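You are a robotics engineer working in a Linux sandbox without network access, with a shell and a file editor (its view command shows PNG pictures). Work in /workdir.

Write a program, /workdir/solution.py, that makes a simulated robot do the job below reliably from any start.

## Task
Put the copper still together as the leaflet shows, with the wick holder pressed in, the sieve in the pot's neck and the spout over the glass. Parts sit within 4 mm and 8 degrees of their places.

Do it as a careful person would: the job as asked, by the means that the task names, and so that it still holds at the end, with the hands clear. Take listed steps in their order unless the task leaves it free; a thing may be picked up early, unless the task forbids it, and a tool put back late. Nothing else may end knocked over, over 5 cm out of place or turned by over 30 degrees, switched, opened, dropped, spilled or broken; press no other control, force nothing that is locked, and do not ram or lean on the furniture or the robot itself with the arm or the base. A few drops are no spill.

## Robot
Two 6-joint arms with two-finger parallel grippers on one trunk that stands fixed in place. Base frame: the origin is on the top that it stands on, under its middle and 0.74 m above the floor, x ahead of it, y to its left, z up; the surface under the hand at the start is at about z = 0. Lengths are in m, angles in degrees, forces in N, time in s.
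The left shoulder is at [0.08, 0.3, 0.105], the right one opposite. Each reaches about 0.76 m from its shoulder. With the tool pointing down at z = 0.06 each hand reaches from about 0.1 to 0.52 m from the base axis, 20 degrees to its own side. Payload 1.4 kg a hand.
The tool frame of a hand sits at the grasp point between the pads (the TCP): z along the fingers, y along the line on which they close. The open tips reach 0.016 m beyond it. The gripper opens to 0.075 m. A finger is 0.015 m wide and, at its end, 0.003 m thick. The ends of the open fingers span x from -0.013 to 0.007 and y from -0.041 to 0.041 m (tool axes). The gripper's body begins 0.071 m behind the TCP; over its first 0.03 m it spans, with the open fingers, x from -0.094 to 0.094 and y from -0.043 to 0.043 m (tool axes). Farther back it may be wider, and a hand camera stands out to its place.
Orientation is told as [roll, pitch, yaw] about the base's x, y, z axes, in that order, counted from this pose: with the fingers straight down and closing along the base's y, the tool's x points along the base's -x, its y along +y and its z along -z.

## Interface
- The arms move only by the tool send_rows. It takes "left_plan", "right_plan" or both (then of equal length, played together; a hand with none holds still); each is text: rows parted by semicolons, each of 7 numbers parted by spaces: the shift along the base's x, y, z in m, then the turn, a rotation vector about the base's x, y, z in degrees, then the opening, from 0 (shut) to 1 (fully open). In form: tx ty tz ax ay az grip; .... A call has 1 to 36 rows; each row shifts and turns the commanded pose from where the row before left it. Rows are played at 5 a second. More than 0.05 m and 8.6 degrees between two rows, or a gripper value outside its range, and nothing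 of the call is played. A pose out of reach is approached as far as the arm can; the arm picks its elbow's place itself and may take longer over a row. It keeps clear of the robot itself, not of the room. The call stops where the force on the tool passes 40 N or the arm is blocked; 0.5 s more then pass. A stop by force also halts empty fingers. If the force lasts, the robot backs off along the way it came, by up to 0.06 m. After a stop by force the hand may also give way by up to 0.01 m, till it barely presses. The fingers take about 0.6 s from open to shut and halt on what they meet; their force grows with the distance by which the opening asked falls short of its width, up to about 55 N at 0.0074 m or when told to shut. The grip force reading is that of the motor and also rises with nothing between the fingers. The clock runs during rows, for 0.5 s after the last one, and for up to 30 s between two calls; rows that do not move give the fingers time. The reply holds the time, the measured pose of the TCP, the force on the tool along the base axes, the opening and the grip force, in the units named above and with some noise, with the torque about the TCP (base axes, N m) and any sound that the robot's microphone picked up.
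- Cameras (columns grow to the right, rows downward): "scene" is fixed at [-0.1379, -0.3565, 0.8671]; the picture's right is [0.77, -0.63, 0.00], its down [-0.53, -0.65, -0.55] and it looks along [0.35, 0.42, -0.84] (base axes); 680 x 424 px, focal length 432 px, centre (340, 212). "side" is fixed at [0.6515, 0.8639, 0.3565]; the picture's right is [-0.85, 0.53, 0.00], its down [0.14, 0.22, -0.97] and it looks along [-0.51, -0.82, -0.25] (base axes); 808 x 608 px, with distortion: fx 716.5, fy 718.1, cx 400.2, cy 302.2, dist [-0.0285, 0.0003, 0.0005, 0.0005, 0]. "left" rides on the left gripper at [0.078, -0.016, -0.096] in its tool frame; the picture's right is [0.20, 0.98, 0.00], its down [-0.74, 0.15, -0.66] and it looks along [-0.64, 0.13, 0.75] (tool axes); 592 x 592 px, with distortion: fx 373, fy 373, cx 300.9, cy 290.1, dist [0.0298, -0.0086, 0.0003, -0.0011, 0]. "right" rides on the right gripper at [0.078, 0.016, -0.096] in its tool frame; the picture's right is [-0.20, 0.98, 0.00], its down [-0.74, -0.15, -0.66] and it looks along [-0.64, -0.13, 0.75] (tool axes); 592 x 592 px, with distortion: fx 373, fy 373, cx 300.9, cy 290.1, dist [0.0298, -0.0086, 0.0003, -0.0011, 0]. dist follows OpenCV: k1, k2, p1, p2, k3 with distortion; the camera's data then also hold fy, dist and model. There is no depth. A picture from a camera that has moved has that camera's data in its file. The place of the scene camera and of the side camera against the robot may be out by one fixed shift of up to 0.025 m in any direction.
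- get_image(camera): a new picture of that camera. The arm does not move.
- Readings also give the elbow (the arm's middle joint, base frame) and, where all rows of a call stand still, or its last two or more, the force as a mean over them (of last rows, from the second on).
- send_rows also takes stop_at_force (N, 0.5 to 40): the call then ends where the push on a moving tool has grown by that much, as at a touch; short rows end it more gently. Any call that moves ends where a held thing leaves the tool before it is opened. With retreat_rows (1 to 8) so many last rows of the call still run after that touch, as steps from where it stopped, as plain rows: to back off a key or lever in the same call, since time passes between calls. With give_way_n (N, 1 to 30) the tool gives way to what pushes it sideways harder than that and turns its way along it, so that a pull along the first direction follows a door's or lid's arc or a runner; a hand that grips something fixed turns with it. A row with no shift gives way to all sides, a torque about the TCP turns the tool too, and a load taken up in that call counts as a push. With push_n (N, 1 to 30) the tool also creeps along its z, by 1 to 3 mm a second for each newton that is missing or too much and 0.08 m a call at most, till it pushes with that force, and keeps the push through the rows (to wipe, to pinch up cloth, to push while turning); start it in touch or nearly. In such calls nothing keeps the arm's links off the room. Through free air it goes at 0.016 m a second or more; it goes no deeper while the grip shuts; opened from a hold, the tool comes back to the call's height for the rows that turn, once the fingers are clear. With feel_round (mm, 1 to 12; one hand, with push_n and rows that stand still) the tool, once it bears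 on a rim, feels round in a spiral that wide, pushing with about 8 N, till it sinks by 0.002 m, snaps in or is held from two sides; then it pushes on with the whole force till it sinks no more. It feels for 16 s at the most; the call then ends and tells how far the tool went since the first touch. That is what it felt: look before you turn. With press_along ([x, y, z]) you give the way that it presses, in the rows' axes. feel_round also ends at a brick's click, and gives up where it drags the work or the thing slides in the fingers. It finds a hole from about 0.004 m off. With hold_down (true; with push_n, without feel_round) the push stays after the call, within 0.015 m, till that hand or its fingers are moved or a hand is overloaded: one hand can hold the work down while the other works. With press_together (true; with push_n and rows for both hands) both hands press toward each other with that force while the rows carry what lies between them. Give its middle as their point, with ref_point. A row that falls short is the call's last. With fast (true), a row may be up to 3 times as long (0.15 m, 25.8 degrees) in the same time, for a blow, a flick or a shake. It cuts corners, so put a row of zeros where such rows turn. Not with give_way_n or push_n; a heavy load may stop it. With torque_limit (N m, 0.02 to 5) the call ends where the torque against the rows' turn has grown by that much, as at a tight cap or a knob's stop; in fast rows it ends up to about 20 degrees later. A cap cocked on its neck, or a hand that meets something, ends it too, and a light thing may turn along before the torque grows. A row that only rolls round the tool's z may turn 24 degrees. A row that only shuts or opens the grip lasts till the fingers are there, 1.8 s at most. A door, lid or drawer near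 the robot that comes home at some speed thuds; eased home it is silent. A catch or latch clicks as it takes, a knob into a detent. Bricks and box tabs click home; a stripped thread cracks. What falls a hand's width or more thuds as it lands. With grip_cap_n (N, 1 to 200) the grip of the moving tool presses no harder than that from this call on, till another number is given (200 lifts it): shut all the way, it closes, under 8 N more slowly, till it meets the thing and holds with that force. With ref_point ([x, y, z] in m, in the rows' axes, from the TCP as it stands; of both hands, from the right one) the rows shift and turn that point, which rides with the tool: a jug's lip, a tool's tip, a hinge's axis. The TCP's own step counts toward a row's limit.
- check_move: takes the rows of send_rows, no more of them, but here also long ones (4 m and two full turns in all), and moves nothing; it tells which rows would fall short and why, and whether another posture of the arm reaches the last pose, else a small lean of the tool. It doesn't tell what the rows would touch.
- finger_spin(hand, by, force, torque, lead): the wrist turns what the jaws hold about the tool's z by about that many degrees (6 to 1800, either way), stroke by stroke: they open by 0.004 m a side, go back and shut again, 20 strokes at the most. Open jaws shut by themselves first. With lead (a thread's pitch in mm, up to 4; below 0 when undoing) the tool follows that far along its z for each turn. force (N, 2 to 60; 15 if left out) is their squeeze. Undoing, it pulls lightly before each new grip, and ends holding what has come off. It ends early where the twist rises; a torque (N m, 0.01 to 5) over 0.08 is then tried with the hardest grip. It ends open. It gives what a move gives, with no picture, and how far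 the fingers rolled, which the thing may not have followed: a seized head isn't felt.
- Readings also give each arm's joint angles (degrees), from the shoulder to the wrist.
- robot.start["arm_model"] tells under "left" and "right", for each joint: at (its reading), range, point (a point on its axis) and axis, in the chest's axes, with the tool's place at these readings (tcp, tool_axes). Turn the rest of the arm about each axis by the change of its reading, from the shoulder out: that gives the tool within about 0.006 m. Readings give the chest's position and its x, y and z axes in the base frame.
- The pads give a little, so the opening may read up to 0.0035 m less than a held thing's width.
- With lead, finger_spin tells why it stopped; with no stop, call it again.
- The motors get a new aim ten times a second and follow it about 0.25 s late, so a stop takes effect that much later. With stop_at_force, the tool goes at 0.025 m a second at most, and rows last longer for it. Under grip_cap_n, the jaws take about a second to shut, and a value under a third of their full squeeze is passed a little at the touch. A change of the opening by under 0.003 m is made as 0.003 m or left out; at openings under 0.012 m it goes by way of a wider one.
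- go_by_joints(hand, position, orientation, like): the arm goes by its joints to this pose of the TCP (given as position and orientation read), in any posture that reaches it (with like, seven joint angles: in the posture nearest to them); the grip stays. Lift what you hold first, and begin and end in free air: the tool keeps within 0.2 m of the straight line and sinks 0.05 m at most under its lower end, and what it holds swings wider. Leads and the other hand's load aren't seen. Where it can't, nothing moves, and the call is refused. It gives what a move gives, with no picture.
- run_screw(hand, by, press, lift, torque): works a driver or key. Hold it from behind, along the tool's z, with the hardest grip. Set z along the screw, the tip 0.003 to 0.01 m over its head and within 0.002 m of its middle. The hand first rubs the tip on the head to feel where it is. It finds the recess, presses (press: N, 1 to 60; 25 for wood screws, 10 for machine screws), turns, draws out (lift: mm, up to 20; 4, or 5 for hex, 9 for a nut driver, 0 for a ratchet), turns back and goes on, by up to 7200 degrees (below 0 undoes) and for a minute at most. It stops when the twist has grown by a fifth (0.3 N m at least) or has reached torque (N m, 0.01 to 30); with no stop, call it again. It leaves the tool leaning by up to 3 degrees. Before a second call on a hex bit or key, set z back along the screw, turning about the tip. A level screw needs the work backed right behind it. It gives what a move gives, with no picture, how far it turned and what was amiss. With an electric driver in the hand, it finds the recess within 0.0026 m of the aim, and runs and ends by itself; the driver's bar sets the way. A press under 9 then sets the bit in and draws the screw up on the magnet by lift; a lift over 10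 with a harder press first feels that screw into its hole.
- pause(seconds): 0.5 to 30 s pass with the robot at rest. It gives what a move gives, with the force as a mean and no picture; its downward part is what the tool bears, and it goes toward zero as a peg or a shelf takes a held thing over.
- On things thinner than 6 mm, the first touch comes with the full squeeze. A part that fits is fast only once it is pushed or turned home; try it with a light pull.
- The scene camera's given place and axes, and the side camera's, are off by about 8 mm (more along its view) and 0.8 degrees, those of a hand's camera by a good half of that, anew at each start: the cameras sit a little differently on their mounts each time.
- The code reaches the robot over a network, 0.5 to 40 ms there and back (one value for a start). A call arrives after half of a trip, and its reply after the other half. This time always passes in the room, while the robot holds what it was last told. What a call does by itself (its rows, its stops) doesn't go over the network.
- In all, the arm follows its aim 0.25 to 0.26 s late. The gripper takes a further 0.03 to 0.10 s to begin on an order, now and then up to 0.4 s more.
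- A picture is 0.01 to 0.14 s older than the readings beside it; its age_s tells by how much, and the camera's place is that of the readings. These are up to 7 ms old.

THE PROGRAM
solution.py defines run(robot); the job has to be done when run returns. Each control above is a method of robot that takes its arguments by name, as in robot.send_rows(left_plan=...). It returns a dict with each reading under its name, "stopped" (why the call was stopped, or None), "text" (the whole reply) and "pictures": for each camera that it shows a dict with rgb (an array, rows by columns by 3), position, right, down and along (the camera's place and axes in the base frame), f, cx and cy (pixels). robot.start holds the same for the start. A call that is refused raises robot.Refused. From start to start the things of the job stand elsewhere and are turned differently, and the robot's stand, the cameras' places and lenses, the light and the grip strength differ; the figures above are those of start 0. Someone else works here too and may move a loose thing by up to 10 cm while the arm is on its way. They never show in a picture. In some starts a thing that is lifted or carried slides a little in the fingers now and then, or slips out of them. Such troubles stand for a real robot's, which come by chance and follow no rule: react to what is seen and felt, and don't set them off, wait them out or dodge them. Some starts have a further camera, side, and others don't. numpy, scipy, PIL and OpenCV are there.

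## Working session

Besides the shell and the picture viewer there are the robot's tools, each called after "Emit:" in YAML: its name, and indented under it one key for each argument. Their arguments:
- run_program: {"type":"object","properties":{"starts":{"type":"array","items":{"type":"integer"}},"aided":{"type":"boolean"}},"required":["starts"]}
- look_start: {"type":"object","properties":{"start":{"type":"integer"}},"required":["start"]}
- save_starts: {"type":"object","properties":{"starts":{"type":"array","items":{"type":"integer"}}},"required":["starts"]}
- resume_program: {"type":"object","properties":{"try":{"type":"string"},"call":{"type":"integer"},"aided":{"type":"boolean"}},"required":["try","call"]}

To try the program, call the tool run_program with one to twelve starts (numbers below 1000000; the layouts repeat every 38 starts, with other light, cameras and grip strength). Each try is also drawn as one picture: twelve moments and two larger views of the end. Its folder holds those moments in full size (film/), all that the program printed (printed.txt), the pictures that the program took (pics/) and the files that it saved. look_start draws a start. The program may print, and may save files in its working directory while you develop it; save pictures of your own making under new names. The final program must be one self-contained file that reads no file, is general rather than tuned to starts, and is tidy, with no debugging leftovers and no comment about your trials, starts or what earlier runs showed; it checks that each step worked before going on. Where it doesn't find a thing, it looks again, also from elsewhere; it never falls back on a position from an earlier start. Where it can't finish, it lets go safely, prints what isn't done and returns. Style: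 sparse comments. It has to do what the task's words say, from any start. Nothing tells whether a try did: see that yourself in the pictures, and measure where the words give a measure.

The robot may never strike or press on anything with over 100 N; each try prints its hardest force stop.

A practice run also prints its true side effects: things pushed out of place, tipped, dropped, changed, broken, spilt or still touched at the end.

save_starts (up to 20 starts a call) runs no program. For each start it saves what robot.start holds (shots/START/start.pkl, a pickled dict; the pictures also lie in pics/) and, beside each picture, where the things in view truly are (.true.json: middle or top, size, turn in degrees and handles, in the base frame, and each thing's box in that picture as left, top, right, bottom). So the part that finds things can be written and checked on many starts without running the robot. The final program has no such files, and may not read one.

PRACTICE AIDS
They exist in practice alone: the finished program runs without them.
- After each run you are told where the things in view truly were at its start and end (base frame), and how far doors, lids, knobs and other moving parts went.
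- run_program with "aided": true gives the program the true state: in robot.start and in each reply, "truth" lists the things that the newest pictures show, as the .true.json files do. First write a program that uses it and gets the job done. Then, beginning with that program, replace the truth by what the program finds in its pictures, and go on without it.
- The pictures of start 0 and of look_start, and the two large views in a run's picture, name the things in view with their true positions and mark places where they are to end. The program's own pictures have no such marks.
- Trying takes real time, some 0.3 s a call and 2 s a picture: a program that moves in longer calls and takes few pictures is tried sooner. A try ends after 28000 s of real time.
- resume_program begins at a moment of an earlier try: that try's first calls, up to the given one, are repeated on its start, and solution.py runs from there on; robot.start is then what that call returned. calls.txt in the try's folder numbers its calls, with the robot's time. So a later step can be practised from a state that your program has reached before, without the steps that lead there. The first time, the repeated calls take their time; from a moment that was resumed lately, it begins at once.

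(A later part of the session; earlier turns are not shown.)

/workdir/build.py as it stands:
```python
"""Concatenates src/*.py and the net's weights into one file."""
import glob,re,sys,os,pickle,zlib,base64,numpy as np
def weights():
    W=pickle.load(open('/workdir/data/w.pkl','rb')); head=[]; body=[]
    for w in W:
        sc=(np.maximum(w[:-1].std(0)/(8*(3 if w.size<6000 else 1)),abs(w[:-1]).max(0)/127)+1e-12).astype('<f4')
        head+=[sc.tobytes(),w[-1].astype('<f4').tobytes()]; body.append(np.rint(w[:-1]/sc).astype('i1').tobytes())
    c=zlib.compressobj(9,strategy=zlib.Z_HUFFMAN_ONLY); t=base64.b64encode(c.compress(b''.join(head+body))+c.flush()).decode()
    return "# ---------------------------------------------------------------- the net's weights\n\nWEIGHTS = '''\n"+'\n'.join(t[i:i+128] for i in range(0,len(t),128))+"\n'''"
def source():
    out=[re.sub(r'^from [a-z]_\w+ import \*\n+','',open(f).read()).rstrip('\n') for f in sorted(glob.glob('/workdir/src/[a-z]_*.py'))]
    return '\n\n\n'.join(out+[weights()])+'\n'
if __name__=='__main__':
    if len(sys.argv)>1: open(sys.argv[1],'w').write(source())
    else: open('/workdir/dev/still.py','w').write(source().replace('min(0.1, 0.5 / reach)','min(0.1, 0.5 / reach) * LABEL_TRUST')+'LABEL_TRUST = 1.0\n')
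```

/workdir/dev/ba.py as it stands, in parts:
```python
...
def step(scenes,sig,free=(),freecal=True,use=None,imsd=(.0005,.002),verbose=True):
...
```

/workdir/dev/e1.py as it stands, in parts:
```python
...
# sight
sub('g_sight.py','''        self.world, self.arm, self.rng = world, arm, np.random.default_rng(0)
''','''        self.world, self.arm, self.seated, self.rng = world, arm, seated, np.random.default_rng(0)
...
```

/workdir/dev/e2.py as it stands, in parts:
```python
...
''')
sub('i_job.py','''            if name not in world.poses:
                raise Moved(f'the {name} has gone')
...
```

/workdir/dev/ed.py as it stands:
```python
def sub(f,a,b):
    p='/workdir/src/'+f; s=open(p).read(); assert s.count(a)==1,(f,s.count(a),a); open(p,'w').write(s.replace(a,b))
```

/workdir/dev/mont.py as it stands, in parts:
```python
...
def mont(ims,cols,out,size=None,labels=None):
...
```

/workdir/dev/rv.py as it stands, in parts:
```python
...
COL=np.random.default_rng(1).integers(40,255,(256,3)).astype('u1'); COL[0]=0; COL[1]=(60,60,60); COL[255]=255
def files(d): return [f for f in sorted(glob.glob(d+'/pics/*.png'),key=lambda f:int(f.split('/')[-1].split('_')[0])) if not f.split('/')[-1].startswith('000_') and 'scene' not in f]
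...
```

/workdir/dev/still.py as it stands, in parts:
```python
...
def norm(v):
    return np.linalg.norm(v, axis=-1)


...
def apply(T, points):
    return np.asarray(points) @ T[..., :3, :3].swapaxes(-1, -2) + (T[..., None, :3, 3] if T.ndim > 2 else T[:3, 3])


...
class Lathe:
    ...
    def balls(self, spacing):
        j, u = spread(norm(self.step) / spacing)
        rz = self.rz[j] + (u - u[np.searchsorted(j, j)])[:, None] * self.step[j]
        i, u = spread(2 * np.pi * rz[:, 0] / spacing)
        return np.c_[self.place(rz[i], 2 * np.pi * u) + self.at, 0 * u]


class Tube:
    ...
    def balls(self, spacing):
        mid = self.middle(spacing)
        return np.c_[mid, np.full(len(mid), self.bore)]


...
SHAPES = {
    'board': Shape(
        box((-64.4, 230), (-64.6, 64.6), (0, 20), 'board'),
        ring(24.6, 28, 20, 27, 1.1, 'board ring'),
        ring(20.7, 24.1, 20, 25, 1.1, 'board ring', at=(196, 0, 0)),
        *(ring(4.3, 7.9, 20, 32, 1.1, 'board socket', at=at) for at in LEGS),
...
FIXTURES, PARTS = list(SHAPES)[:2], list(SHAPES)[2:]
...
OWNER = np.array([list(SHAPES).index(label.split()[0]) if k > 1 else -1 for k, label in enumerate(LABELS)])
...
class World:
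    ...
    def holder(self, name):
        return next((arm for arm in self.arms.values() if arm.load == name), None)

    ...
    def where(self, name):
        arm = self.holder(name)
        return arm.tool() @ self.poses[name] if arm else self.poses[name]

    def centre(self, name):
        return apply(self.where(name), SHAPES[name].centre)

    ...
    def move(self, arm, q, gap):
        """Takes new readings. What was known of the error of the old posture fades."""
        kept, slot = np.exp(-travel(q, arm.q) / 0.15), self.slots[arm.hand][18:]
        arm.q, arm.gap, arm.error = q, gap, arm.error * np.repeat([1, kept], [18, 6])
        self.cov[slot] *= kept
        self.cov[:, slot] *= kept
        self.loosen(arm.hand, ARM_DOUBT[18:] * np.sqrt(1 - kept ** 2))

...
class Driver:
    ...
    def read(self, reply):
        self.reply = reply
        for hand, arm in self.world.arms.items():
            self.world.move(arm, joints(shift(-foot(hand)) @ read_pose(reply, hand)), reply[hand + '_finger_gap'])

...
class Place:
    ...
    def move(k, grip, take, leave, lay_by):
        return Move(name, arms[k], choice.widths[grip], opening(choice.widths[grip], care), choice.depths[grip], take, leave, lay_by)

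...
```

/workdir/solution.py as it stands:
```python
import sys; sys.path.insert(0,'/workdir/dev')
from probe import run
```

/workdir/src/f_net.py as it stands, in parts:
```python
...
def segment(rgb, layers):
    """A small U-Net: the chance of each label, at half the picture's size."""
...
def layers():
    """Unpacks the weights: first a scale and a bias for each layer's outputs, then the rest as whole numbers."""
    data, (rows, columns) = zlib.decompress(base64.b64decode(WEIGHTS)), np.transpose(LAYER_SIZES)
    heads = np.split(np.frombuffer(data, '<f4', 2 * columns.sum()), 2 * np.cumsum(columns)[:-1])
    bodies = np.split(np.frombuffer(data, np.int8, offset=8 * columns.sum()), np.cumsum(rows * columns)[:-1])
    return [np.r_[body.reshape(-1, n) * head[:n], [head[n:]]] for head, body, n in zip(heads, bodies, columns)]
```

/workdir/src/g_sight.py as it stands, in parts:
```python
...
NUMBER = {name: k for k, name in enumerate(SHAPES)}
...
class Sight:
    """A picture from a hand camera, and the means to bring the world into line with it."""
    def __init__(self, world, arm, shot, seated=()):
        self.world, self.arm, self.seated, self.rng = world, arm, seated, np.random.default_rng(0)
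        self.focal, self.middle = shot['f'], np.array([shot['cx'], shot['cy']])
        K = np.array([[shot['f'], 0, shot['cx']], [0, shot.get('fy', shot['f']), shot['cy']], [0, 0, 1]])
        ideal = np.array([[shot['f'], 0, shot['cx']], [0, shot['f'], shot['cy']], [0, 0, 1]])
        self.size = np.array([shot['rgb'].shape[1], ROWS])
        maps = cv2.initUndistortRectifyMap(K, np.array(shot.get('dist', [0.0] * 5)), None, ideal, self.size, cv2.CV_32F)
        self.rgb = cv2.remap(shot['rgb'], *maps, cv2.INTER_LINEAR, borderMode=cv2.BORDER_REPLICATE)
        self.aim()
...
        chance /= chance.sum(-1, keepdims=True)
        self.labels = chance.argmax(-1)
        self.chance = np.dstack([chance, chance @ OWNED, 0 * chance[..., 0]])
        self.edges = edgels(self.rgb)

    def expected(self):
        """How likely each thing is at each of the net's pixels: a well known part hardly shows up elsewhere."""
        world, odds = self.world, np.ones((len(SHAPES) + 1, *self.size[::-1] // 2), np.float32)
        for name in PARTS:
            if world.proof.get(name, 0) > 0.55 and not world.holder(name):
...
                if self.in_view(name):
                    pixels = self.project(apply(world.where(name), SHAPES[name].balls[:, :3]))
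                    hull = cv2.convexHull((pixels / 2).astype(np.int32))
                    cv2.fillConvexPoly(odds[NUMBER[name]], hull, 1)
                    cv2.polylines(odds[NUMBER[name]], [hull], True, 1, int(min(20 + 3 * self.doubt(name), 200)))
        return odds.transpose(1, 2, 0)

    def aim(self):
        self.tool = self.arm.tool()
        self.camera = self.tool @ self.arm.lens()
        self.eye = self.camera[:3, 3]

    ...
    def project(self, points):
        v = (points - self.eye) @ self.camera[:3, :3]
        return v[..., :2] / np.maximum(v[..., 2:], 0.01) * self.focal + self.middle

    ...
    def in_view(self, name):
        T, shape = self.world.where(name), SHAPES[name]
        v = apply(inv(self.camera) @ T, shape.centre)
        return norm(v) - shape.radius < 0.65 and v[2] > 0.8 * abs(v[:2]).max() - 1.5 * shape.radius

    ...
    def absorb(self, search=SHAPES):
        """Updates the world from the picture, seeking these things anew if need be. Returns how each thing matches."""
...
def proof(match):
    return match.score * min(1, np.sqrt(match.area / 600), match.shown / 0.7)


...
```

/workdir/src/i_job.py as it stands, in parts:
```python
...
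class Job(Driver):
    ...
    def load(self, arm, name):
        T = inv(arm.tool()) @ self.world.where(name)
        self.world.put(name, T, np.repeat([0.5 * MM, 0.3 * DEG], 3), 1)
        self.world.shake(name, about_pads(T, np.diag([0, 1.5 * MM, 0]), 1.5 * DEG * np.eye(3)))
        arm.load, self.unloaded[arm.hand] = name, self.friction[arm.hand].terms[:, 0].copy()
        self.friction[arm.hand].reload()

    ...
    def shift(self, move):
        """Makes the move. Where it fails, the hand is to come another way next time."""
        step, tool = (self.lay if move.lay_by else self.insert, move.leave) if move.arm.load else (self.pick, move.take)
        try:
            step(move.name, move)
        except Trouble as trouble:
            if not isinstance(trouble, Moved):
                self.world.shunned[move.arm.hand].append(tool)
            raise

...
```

Emit:
run_program:
  starts: [240,241,242,243,244,245,246,247]

```text
start 240: the program ran to its end; ended at 1074 s after 604 calls; force stops 0; side effects: none; picture: runs/039_start240/film.png
truly, at the start (base frame, m): spirit burner middle [0.197, -0.01, 0.015], turned -177.0 degrees; iron trivet middle [0.467, 0.034, 0.034], turned 169.0 degrees; copper pot middle [0.5, 0.312, 0.045], turned 146.0 degrees; herb sieve middle [0.225, 0.22, 0.019], turned 134.0 degrees; copper column middle [0.348, 0.31, 0.029], turned 78.0 degrees; copper onion dome middle [0.477, 0.162, 0.037], turned -30.0 degrees; small glass middle [0.148, -0.24, 0.02], turned -111.0 degrees; copper cooling pail middle [0.377, -0.443, 0.045], turned 74.0 degrees; copper coil middle [0.211, -0.467, 0.024], turned -95.0 degrees; swan neck pipe middle [0.47, -0.335, 0.077], turned -90.0 degrees; round thermometer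 middle [0.332, -0.222, 0.015], turned 88.0 degrees; wick holder middle [0.179, -0.307, 0.011], turned 140.0 degrees; leaflet middle [0.649, -0.05, 0.133], turned -90.0 degrees
truly, at the end (base frame, m): spirit burner middle [0.33, 0.026, 0.035], turned -147.0 degrees; iron trivet middle [0.33, 0.024, 0.054], turned 150.0 degrees; copper pot middle [0.33, 0.023, 0.125], turned 100.0 degrees; herb sieve middle [0.33, 0.024, 0.169], turned 75.0 degrees; copper column middle [0.33, 0.024, 0.187], turned -90.0 degrees; copper onion dome middle [0.33, 0.023, 0.24], turned -72.0 degrees; small glass middle [0.329, -0.17, 0.04], turned 134.0 degrees; copper cooling pail middle [0.329, -0.119, 0.115], turned -90.0 degrees; copper coil middle [0.33, -0.106, 0.135], turned -165.0 degrees; swan neck pipe middle [0.33, -0.042, 0.251], turned -90.0 degrees; round thermometer middle [0.33, 0.023, 0.316], turned 163.0 degrees; wick holder middle [0.33, 0.026, 0.055], turned -150.0 degrees
the right arm was stopped: out of reach
the right arm was stopped: out of reach
the right arm was stopped: out of reach
the right arm was stopped: out of reach
the left arm was stopped: out of reach
no free way for the left arm
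no free way for the left arm
no free way for the left arm
no free way for the left arm
no free way for the left arm
no free way for the left arm
no free way for the left arm
no free way for the left arm
no free way for the left arm
no free way for the left arm
no free way for the left arm
no free way for the left arm
no free way for the left arm
the left arm was stopped: out of reach
cannot tell how the thermometer lies in the hand
the still is put together

start 241: the program ran to its end; ended at 668 s after 439 calls; force stops 0; side effects: none; picture: runs/039_start241/film.png
truly, at the start (base frame, m): spirit burner middle [0.492, 0.457, 0.015], turned -169.0 degrees; iron trivet middle [0.183, 0.71, 0.034], turned -61.0 degrees; copper pot middle [0.123, 0.518, 0.045], turned 25.0 degrees; herb sieve middle [0.272, 0.441, 0.019], turned -80.0 degrees; copper column middle [0.479, 0.351, 0.029], turned 60.0 degrees; copper onion dome middle [0.474, 0.674, 0.037], turned -4.0 degrees; small glass middle [0.489, 0.143, 0.02], turned 83.0 degrees; copper cooling pail middle [0.173, 0.194, 0.045], turned -67.0 degrees; copper coil middle [0.588, -0.059, 0.024], turned -30.0 degrees; swan neck pipe middle [0.47, -0.035, 0.077], turned -90.0 degrees; round thermometer middle [0.205, -0.215, 0.016], turned -174.0 degrees; wick holder middle [0.369, -0.064, 0.011], turned -59.0 degrees; leaflet middle [0.649, 0.25, 0.133], turned -90.0 degrees; oak stave middle [0.285, -0.693, 0.048], turned -180.0 degrees
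truly, at the end (base frame, m): spirit burner middle [0.331, 0.325, 0.035], turned -168.0 degrees; iron trivet middle [0.33, 0.325, 0.054], turned -90.0 degrees; copper pot middle [0.33, 0.324, 0.125], turned -67.0 degrees; herb sieve middle [0.331, 0.324, 0.169], turned -80.0 degrees; copper column middle [0.33, 0.324, 0.187], turned 15.0 degrees; copper onion dome middle [0.33, 0.324, 0.24], turned -63.0 degrees; small glass middle [0.33, 0.129, 0.04], turned -113.0 degrees; copper cooling pail middle [0.331, 0.181, 0.115], turned -89.0 degrees; copper coil middle [0.33, 0.194, 0.135], turned 128.0 degrees; swan neck pipe middle [0.33, 0.259, 0.251], turned -90.0 degrees; round thermometer middle [0.331, 0.325, 0.316], turned -97.0 degrees; wick holder middle [0.331, 0.325, 0.055], turned 168.0 degrees
the wick lies elsewhere
the still is put together

start 242: the program ran to its end; ended at 423 s after 255 calls; force stops 0; side effects: none; picture: runs/039_start242/film.png
truly, at the start (base frame, m): spirit burner middle [0.203, 0.114, 0.015], turned 50.0 degrees; iron trivet middle [0.475, 0.086, 0.034], turned 79.0 degrees; copper pot middle [0.481, 0.325, 0.045], turned -55.0 degrees; herb sieve middle [0.079, 0.168, 0.019], turned 131.0 degrees; copper column middle [0.49, -0.146, 0.029], turned -67.0 degrees; copper onion dome middle [0.22, 0.356, 0.037], turned 120.0 degrees; small glass middle [0.215, -0.15, 0.02], turned 65.0 degrees; copper cooling pail middle [0.133, -0.508, 0.045], turned -91.0 degrees; copper coil middle [0.142, -0.023, 0.024], turned -51.0 degrees; swan neck pipe middle [0.47, -0.335, 0.077], turned -90.0 degrees; round thermometer middle [0.538, -0.28, 0.016], turned 66.0 degrees; wick holder middle [0.378,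 -0.437, 0.011], turned -102.0 degrees; leaflet middle [0.651, -0.026, 0.133], turned -90.0 degrees
truly, at the end (base frame, m): spirit burner middle [0.331, 0.026, 0.035], turned 34.0 degrees; iron trivet middle [0.33, 0.025, 0.054], turned 30.0 degrees; copper pot middle [0.329, 0.025, 0.125], turned -98.0 degrees; herb sieve middle [0.079, 0.168, 0.019], turned 131.0 degrees; copper column middle [0.49, -0.146, 0.029], turned -67.0 degrees; copper onion dome middle [0.22, 0.356, 0.037], turned 120.0 degrees; small glass middle [0.215, -0.15, 0.02], turned 65.0 degrees; copper cooling pail middle [0.133, -0.508, 0.045], turned -91.0 degrees; copper coil middle [0.142, -0.023, 0.024], turned -51.0 degrees; swan neck pipe middle [0.47, -0.335, 0.077], turned -90.0 degrees; round thermometer middle [0.538, -0.28, 0.016], turned 66.0 degrees; wick holder middle [0.331, 0.026, 0.055], turned 166.0 degrees
the right arm was stopped: out of reach
the right arm was stopped: out of reach
the right arm was stopped: out of reach
the sieve has gone
the sieve has gone
the left arm was stopped: out of reach
the sieve has gone
the sieve has gone
the sieve has gone
the sieve has gone
the sieve has gone
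the sieve has gone
the sieve has gone
the sieve has gone
the sieve has gone
gave up on the sieve
not in place: sieve, column, dome, glass, pail, coil, pipe, thermometer

start 243: the program ran to its end; ended at 578 s after 392 calls; force stops 0; side effects: none; picture: runs/039_start243/film.png
truly, at the start (base frame, m): spirit burner middle [0.111, 0.11, 0.015], turned 110.0 degrees; iron trivet middle [0.288, 0.248, 0.034], turned 122.0 degrees; copper pot middle [0.569, 0.196, 0.045], turned -20.0 degrees; herb sieve middle [0.21, 0.012, 0.019], turned -124.0 degrees; copper column middle [0.332, 0.131, 0.029], turned 37.0 degrees; copper onion dome middle [0.442, 0.379, 0.037], turned 118.0 degrees; small glass middle [0.382, -0.32, 0.02], turned 108.0 degrees; copper cooling pail middle [0.457, -0.133, 0.045], turned -168.0 degrees; copper coil middle [0.114, -0.095, 0.024], turned -6.0 degrees; swan neck pipe middle [0.47, -0.385, 0.077], turned -90.0 degrees; round thermometer middle [0.168, -0.402, 0.016], turned -91.0 degrees; wick holder middle [0.449, -0.495, 0.011], turned 36.0 degrees; leaflet middle [0.642, -0.148, 0.133], turned -91.0 degrees
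truly, at the end (base frame, m): spirit burner middle [0.331, -0.025, 0.035], turned 171.0 degrees; iron trivet middle [0.33, -0.025, 0.054], turned 151.0 degrees; copper pot middle [0.329, -0.025, 0.125], turned -59.0 degrees; herb sieve middle [0.33, -0.024, 0.169], turned -141.0 degrees; copper column middle [0.329, -0.025, 0.187], turned 109.0 degrees; copper onion dome middle [0.329, -0.025, 0.24], turned 53.0 degrees; small glass middle [0.33, -0.22, 0.04], turned 122.0 degrees; copper cooling pail middle [0.33, -0.169, 0.115], turned -90.0 degrees; copper coil middle [0.33, -0.155, 0.135], turned -103.0 degrees; swan neck pipe middle [0.329, -0.09, 0.251], turned -89.0 degrees; round thermometer middle [0.329, -0.025, 0.316], turned -77.0 degrees; wick holder middle [0.331, -0.025, 0.055], turned -135.0 degrees
the burner lies elsewhere
the still is put together

start 244: the program ran to its end; ended at 1384 s after 771 calls; force stops 0; side effects: none; picture: runs/039_start244/film.png
truly, at the start (base frame, m): spirit burner middle [0.474, 0.317, 0.015], turned -19.0 degrees; iron trivet middle [0.463, -0.004, 0.034], turned -126.0 degrees; copper pot middle [0.195, 0.291, 0.045], turned 175.0 degrees; herb sieve middle [0.519, 0.241, 0.019], turned 0.0 degrees; copper column middle [0.429, 0.156, 0.029], turned -174.0 degrees; copper onion dome middle [0.33, 0.189, 0.037], turned -114.0 degrees; small glass middle [0.142, -0.397, 0.02], turned 107.0 degrees; copper cooling pail middle [0.345, -0.426, 0.045], turned -63.0 degrees; copper coil middle [0.504, -0.294, 0.024], turned -129.0 degrees; swan neck pipe middle [0.47, -0.435, 0.077], turned -90.0 degrees; round thermometer middle [0.153, -0.236, 0.016], turned -172.0 degrees; wick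 holder middle [0.201, -0.193, 0.011], turned -75.0 degrees
truly, at the end (base frame, m): spirit burner middle [0.331, -0.074, 0.035], turned -79.0 degrees; iron trivet middle [0.33, -0.075, 0.054], turned -90.0 degrees; copper pot middle [0.331, -0.075, 0.125], turned 114.0 degrees; herb sieve middle [0.331, -0.076, 0.169], turned -46.0 degrees; copper column middle [0.331, -0.075, 0.187], turned 68.0 degrees; copper onion dome middle [0.33, -0.075, 0.24], turned 158.0 degrees; small glass middle [0.33, -0.27, 0.04], turned 113.0 degrees; copper cooling pail middle [0.33, -0.218, 0.115], turned -90.0 degrees; copper coil middle [0.33, -0.205, 0.135], turned 167.0 degrees; swan neck pipe middle [0.33, -0.141, 0.251], turned -90.0 degrees; round thermometer middle [0.33, -0.076, 0.316], turned 77.0 degrees; wick holder middle [0.331, -0.074, 0.055], turned 178.0 degrees
the thermometer has slipped out of the hand
the fingers missed the dome
the thermometer has slipped out of the hand
the thermometer is not held well
the thermometer is not held well
the thermometer is not held well
the thermometer is not held well
the thermometer is not held well
the thermometer is not held well
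the thermometer is not held well
the thermometer is not held well
the thermometer is not held well
the still is put together

start 245: the program ran to its end; ended at 744 s after 505 calls; force stops 0; side effects: none; picture: runs/039_start245/film.png
truly, at the start (base frame, m): spirit burner middle [0.216, 0.063, 0.015], turned 59.0 degrees; iron trivet middle [0.457, 0.037, 0.034], turned 9.0 degrees; copper pot middle [0.109, 0.081, 0.045], turned 92.0 degrees; herb sieve middle [0.317, 0.026, 0.019], turned -158.0 degrees; copper column middle [0.471, -0.144, 0.029], turned 169.0 degrees; copper onion dome middle [0.238, 0.326, 0.037], turned 145.0 degrees; small glass middle [0.155, -0.238, 0.02], turned 145.0 degrees; copper cooling pail middle [0.194, -0.092, 0.045], turned 85.0 degrees; copper coil middle [0.358, -0.442, 0.024], turned 77.0 degrees; swan neck pipe middle [0.47, -0.435, 0.077], turned -90.0 degrees; round thermometer middle [0.372, -0.539, 0.016], turned 56.0 degrees; wick holder middle [0.516, -0.422, 0.011], turned -106.0 degrees
truly, at the end (base frame, m): spirit burner middle [0.331, -0.076, 0.035], turned -146.0 degrees; iron trivet middle [0.329, -0.075, 0.054], turned 30.0 degrees; copper pot middle [0.329, -0.076, 0.125], turned 80.0 degrees; herb sieve middle [0.329, -0.076, 0.169], turned -99.0 degrees; copper column middle [0.328, -0.076, 0.187], turned 125.0 degrees; copper onion dome middle [0.329, -0.076, 0.24], turned 55.0 degrees; small glass middle [0.331, -0.272, 0.04], turned 56.0 degrees; copper cooling pail middle [0.331, -0.219, 0.115], turned -90.0 degrees; copper coil middle [0.331, -0.205, 0.135], turned 173.0 degrees; swan neck pipe middle [0.33, -0.14, 0.251], turned -89.0 degrees; round thermometer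 middle [0.329, -0.075, 0.316], turned 175.0 degrees; wick holder middle [0.331, -0.076, 0.055], turned 118.0 degrees
the still is put together

start 246: the program ran to its end; ended at 826 s after 523 calls; force stops 0; side effects: none; picture: runs/039_start246/film.png
truly, at the start (base frame, m): spirit burner middle [0.337, 0.293, 0.015], turned 80.0 degrees; iron trivet middle [0.178, 0.442, 0.034], turned -99.0 degrees; copper pot middle [0.447, 0.163, 0.045], turned -148.0 degrees; herb sieve middle [0.444, 0.007, 0.019], turned -168.0 degrees; copper column middle [0.256, 0.221, 0.029], turned -161.0 degrees; copper onion dome middle [0.313, 0.539, 0.037], turned 108.0 degrees; small glass middle [0.218, 0.072, 0.02], turned 58.0 degrees; copper cooling pail middle [0.065, -0.149, 0.045], turned -80.0 degrees; copper coil middle [0.203, -0.355, 0.024], turned -94.0 degrees; swan neck pipe middle [0.47, -0.235, 0.077], turned -90.0 degrees; round thermometer middle [0.512, -0.057, 0.016], turned 159.0 degrees; wick holder middle [0.309, -0.242, 0.014], turned -8.0 degrees; leaflet middle [0.649, 0.05, 0.133], turned -90.0 degrees
truly, at the end (base frame, m): spirit burner middle [0.33, 0.125, 0.035], turned 19.0 degrees; iron trivet middle [0.33, 0.125, 0.054], turned 150.0 degrees; copper pot middle [0.329, 0.125, 0.125], turned -161.0 degrees; herb sieve middle [0.328, 0.124, 0.169], turned -108.0 degrees; copper column middle [0.329, 0.125, 0.187], turned -115.0 degrees; copper onion dome middle [0.329, 0.125, 0.24], turned 61.0 degrees; small glass middle [0.331, -0.071, 0.04], turned 167.0 degrees; copper cooling pail middle [0.329, -0.018, 0.115], turned -94.0 degrees; copper coil middle [0.33, -0.005, 0.135], turned -164.0 degrees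; swan neck pipe middle [0.33, 0.06, 0.251], turned -89.0 degrees; round thermometer middle [0.329, 0.126, 0.316], turned 96.0 degrees; wick holder middle [0.33, 0.125, 0.055], turned 178.0 degrees
the place is out of the right arm's reach
the still is put together

start 247: the program ran to its end; ended at 560 s after 394 calls; force stops 0; side effects: none; picture: runs/039_start247/film.png
truly, at the start (base frame, m): spirit burner middle [0.459, 0.435, 0.015], turned 75.0 degrees; iron trivet middle [0.429, 0.596, 0.034], turned -24.0 degrees; copper pot middle [0.58, 0.501, 0.045], turned 177.0 degrees; herb sieve middle [0.431, 0.295, 0.019], turned -171.0 degrees; copper column middle [0.482, 0.219, 0.029], turned -90.0 degrees; copper onion dome middle [0.207, 0.388, 0.037], turned 158.0 degrees; small glass middle [0.389, -0.098, 0.02], turned -159.0 degrees; copper cooling pail middle [0.159, -0.126, 0.045], turned 174.0 degrees; copper coil middle [0.202, 0.004, 0.024], turned -78.0 degrees; swan neck pipe middle [0.47, -0.135, 0.077], turned -90.0 degrees; round thermometer middle [0.226, -0.208, 0.016], turned -34.0 degrees; wick holder middle [0.212, 0.065, 0.011], turned -22.0 degrees; leaflet middle [0.649, 0.15, 0.133], turned -90.0 degrees
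truly, at the end (base frame, m): spirit burner middle [0.33, 0.224, 0.035], turned -136.0 degrees; iron trivet middle [0.329, 0.225, 0.054], turned -90.0 degrees; copper pot middle [0.329, 0.225, 0.125], turned 142.0 degrees; herb sieve middle [0.328, 0.224, 0.169], turned -139.0 degrees; copper column middle [0.328, 0.225, 0.187], turned -150.0 degrees; copper onion dome middle [0.328, 0.226, 0.24], turned 74.0 degrees; small glass middle [0.331, 0.03, 0.04], turned -121.0 degrees; copper cooling pail middle [0.331, 0.081, 0.115], turned -88.0 degrees; copper coil middle [0.33, 0.095, 0.135], turned -150.0 degrees; swan neck pipe middle [0.329, 0.161, 0.251], turned -89.0 degrees; round thermometer middle [0.328, 0.226, 0.316], turned -19.0 degrees; wick holder middle [0.33, 0.224, 0.055], turned 106.0 degrees
the glass has gone
the still is put together
```

```bash
cd /workdir; cat tmp/kl.log | tail -8; tail -2 tmp/h0.log; ls runs/039_start242 | head -20; head -5 runs/039_start242/calls.txt | cut -c1-200; wc -l runs/039_start242/calls.txt; ls runs/039_start242/pics | tail -4; cat runs/039_start242/pics/$(ls runs/039_start242/pics | grep json | tail -1) | head -c 900
```

```text
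034_start225 209 qa 0.32 {'coil': 8, 'wick': 16, 'glas': 6, 'pot': 11, 'colu': 3, 'leaf': 44, 'pipe': 1, 'triv': 2} triv68:54/0.19 pot108:88/0.14 siev56:88/0.04 dome108:88/0.09 pipe116:88/0.13 triv70:1/0.07 triv84:1/0.06 triv69:15/0.25 175s
034_start226 255 qa 0.35 {'coil': 5, 'wick': 12, 'colu': 4, 'glas': 5, 'dome': 3, 'leaf': 3, 'pail': 2, 'pot': 1, 'ther': 66} pipe9:6/0.25 pipe12:122/0.39 159s
034_start230 296 qa 0.39 {'coil': 2, 'wick': 3, 'burn': 1, 'leaf': 7, 'boar': 1, 'colu': 1, 'siev': 1} wick90:34/0.06 dome105:24/0.16 163s
034_start231 131 qa 0.37 {'coil': 9, 'wick': 8, 'glas': 4, 'leaf': 2, 'pail': 2} 76s
034_start232 228 qa 0.33 {'coil': 7, 'wick': 9, 'leaf': 6, 'colu': 2, 'pail': 9, 'boar': 2, 'glas': 1} 125s
034_start233 130 qa 0.38 {'coil': 6, 'wick': 10, 'pipe': 1, 'triv': 1, 'leaf': 7, 'colu': 1} 83s
034_start234 139 qa 0.34 {'coil': 9, 'wick': 11, 'ther': 3, 'leaf': 8, 'boar': 1} 82s
034_start235 134 qa 0.38 {'coil': 7, 'wick': 10, 'boar': 2, 'leaf': 1, 'siev': 1, 'pot': 1, 'pipe': 2, 'ther': 5} 61s
516641 0.5507
520603 0.5537
calls.txt
film
film.png
pics
printed.txt
solution.py
1 2.5 s send_rows
2 4.8 s send_rows
3 8.0 s send_rows
4 8.0 s get_image
5 11.8 s send_rows
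255 runs/039_start242/calls.txt
289_right.json
289_right.png
291_right.json
291_right.png
{"position": [0.1419, 0.1614, 0.2447], "right": [0.4467, 0.8904, -0.088], "down": [0.8947, -0.4447, 0.0419], "along": [-0.0017, -0.0974, -0.9952], "f": 373.0, "cx": 300.9, "cy": 290.1, "fy": 373.0, "dist": [0.0298, -0.0086, 0.0003, -0.0011, 0], "model": "radial", "age_s": 0.119}
```

```bash
cd /workdir; mv data/new/*.pkl data/; cd dev; cat > pv.py <<'E'
"""pv.py RUN first last step [net]: raw pictures of a run, with the net's labels"""
import rv,sys,glob,json,mont
from truth import *
d=glob.glob('/workdir/runs/*'+sys.argv[1])[-1]; F=rv.files(d); ims=[]; tags=[]
ks=list(map(int,sys.argv[2].split(','))) if ',' in sys.argv[2] else range(*map(int,sys.argv[2].split(':')))
print(len(F))
for k in ks:
    im=cv2.imread(F[k])[:448]; ims.append(im[::-1,::-1].copy()); tags.append('%d %s'%(k%len(F),F[k].split('/')[-1][:5]))
    if 'net' in sys.argv: ims.append(cv2.resize(rv.COL[segment(im[:,:,::-1],layers()).argmax(-1)],None,fx=2,fy=2,interpolation=0)[::-1,::-1].copy()); tags.append('')
mont.mont(ims,4,'/workdir/tmp/a.jpg',(444,336),tags)
E
python3 pv.py 039_start242 -6:0 net
```

```text
80
```

View /workdir/tmp/a.jpg

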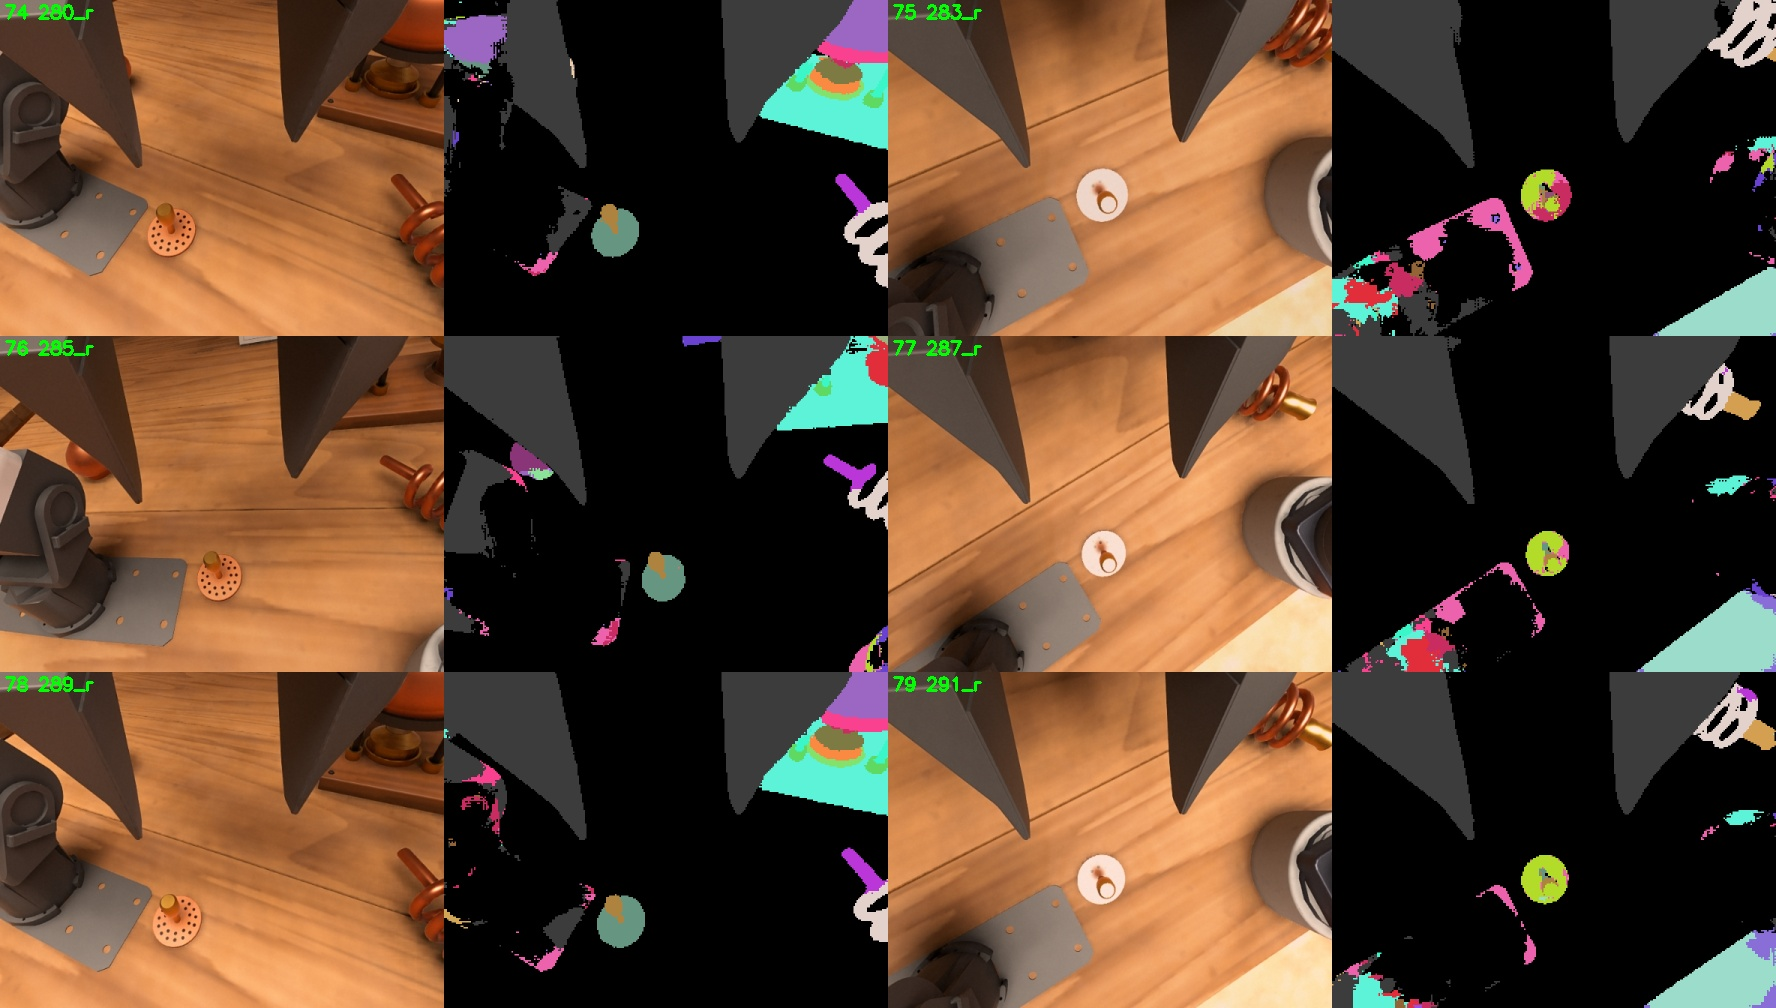

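```bash
cd /workdir/dev; python3 pv.py 039_start244 -62,-60,-50,-42,-41,-30,-24,-23 net
```

```text
249
```

View /workdir/tmp/a.jpg

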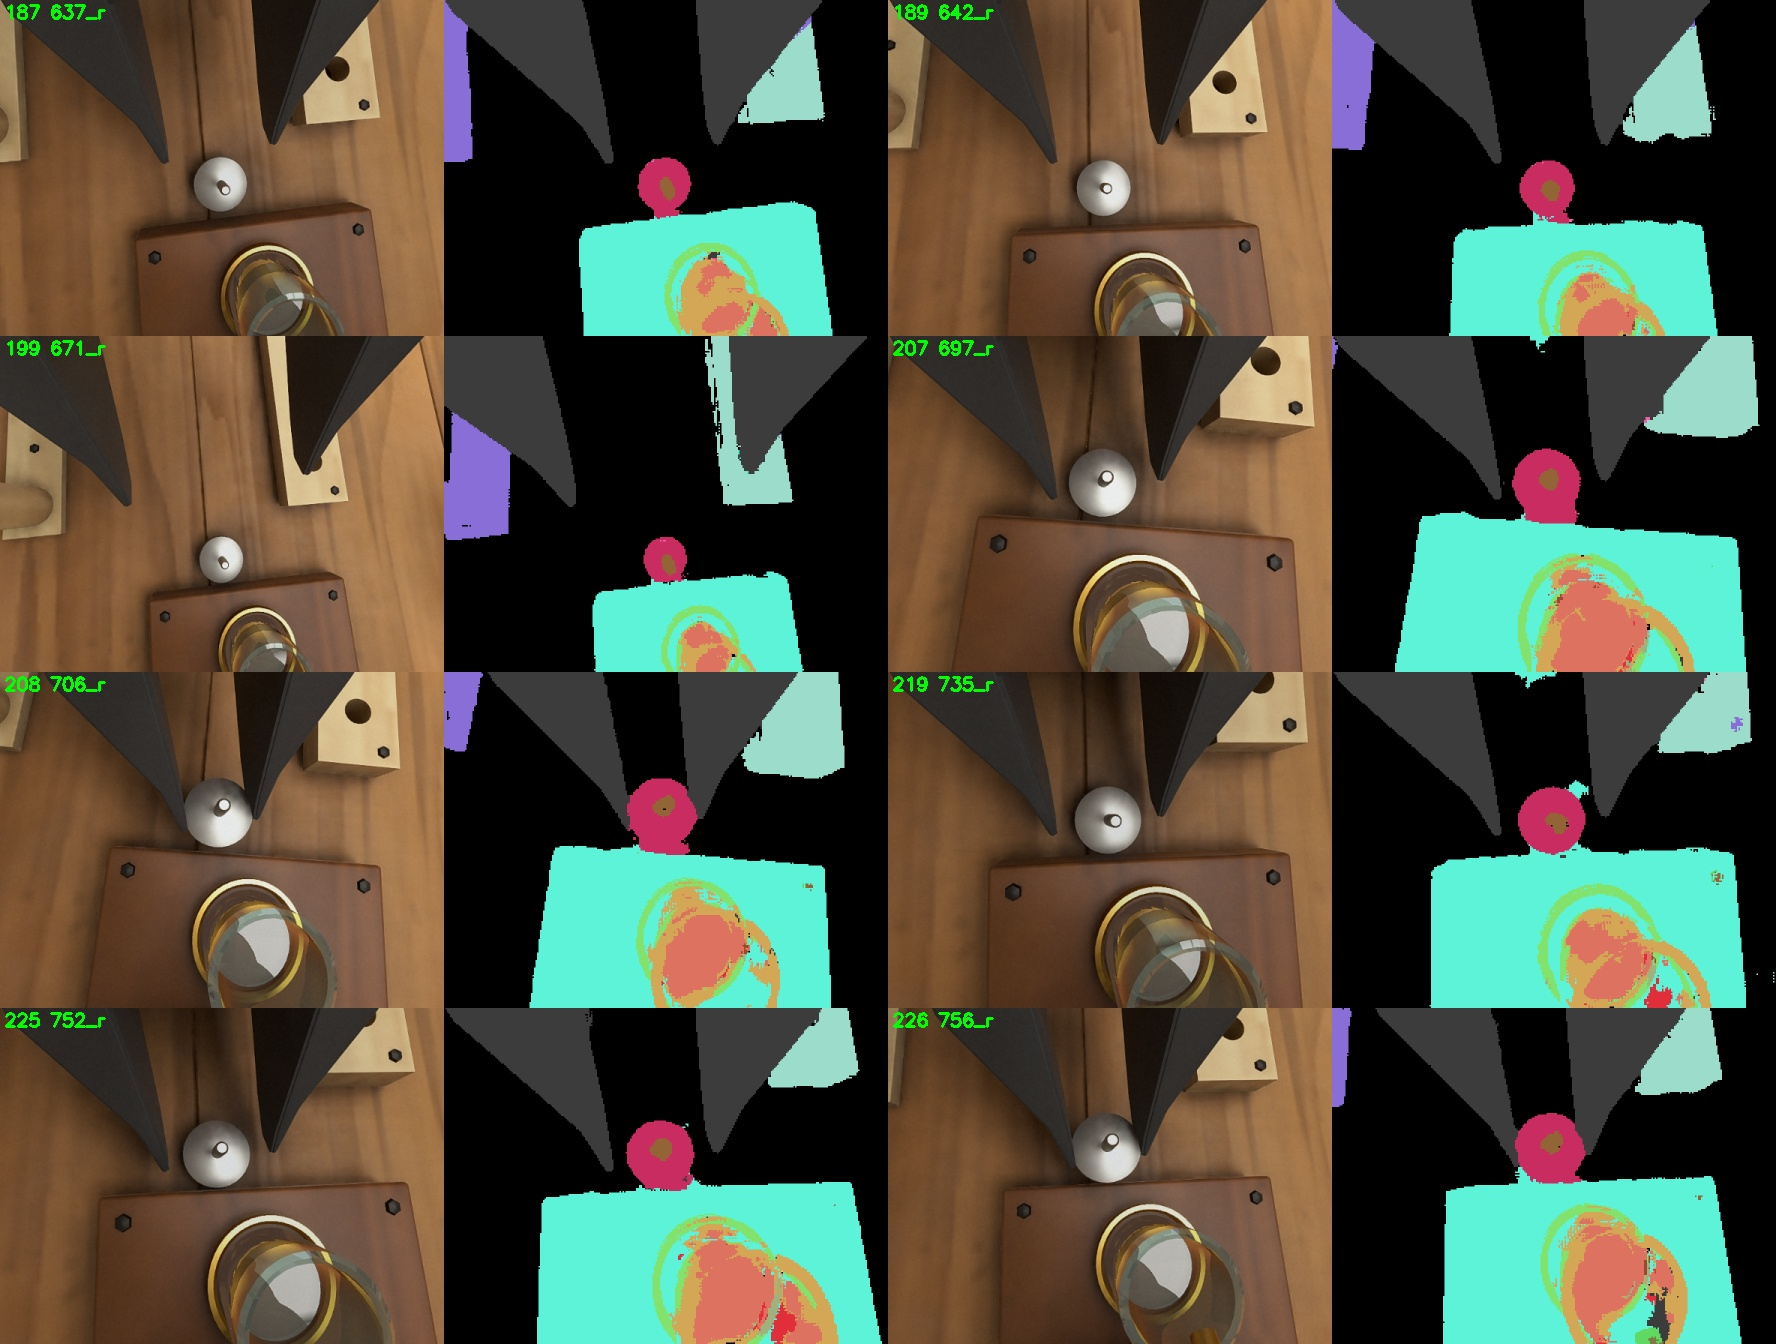

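```bash
cd /workdir/dev; cp still.py still_old.py; cat > e3.py <<'E'
from ed import sub
sub('g_sight.py','''        chance = segment(self.rgb, layers()) * self.expected()[..., OWNER]
        chance /= chance.sum(-1, keepdims=True)
''','''        chance = self.weigh(segment(self.rgb, layers()))
''')
s=open('/workdir/src/g_sight.py').read(); a=s.index('    def expected(self):'); b=s.index('    def aim(self):')
s=s[:a]+'''    def weigh(self, chance):
        """A well known part hardly shows up elsewhere: what is taken for it there is rather the part that is expected."""
        world = self.world
        odds, expected = np.ones((len(SHAPES) + 1, *chance.shape[:2]), np.float32), np.zeros((len(SHAPES) + 1, *chance.shape[:2]), np.float32)
        for name in PARTS:
            if world.proof.get(name, 0) > 0.55 and not world.holder(name):
                odds[NUMBER[name]] = 0.01 if name in self.seated else 0.15
            if name in world.poses and self.in_view(name):
                pixels = self.project(apply(world.where(name), SHAPES[name].balls[:, :3]))
                hull, doubt = cv2.convexHull((pixels / 2).astype(np.int32)), self.doubt(name)
                for mask, margin in ((odds, min(20 + 3 * doubt, 200)), (expected, min(8 + 2 * doubt, 30))):
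                    cv2.fillConvexPoly(mask[NUMBER[name]], hull, 1)
                    cv2.polylines(mask[NUMBER[name]], [hull], True, 1, int(margin))
        kept, heirs = chance * odds.transpose(1, 2, 0)[..., OWNER], np.sqrt(chance) * expected.transpose(1, 2, 0)[..., OWNER]
        chance = kept + heirs * (1 - kept.sum(-1, keepdims=True)) / (heirs.sum(-1, keepdims=True) + 1e-12)
        return np.maximum(chance, 0) / chance.sum(-1, keepdims=True)

'''+s[b:]
open('/workdir/src/g_sight.py','w').write(s)
sub('i_job.py','''        step, tool = (self.lay if move.lay_by else self.insert, move.leave) if move.arm.load else (self.pick, move.take)
        try:
            step(move.name, move)
        except Trouble as trouble:
            if not isinstance(trouble, Moved):
''','''        step, tool = (self.lay if move.lay_by else self.insert, move.leave) if move.arm.load else (self.pick, move.take)
        try:
            step(move.name, move)
        except Trouble as trouble:
            if step == self.pick or not isinstance(trouble, Moved):
''')
E
python3 e3.py; cd ..; python3 build.py; cd dev; cat > t3.py <<'E'
"""t3.py RUN first:last:step : redo looks with the old and the new code"""
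import rv,glob,sys,pickle,wrap,still_old,still,io
from truth import *
class U(pickle.Unpickler):
    def find_class(s,m,n): return getattr(still_old,n) if m=='still' else super().find_class(m,n)
d=glob.glob('/workdir/runs/*'+sys.argv[1])[-1]; F=rv.files(d); R=[]
for k in range(*map(int,sys.argv[2].split(':'))):
    l=pickle.load(open(d+'/looks/%03d.pkl'%k,'rb')); l['shot']['rgb']=cv2.imread(F[k-1])[:,:,::-1].copy(); res=[]
    for mod,w in((still_old,U(io.BytesIO(l['before'])).load()),(still,pickle.loads(l['before']))):
        m=mod.Sight(w,w.arms[l['hand']],l['shot'],l['done']).absorb([n for n in PARTS if n not in l['done']]); res.append((m,w))
    (a,wa),(b,wb)=res
    for n in b:
        if n in a and b[n].area>400 and b[n].shown>.5:
            R.append((a[n].score,b[n].score,1e3*norm(wa.centre(n)-wb.centre(n))))
            if abs(R[-1][0]-R[-1][1])>.1 or R[-1][2]>1: print(k,n,'%.2f %.2f %.1fmm'%R[-1],end='; ')
print('\nmean',np.mean(R,0).tolist(),len(R))
E
python3 t3.py 034_start226 162:182:1 & python3 t3.py 034_start230 100:135:1 > ../tmp/o.txt; wait; cat ../tmp/o.txt
```

```text
164 thermometer 0.58 0.68 0.0mm; 165 thermometer 0.44 0.69 0.1mm; 166 thermometer 0.44 0.72 0.2mm; 167 thermometer 0.39 0.74 2.1mm; 172 thermometer 0.51 0.69 0.0mm; 173 thermometer 0.48 0.70 0.2mm; 
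mean [0.6214534560049846, 0.6934456735396387, 0.16435398543190138] 20

mean [0.7805434640566357, 0.7794064647296646, 0.005801531999494619] 73
```

```bash
cd /workdir; echo "0.0025 540000 640000" > tmp/lr.txt; (cd dev; python3 dry.py); printf "import sys; sys.path.insert(0,'/workdir/dev')\nfrom wrap import run\n" > solution.py
```

```text
216 312 20.0 ['burner', 'wick', 'trivet', 'pot', 'sieve', 'column', 'dome', 'glass', 'pail', 'coil', 'pipe', 'thermometer']
```

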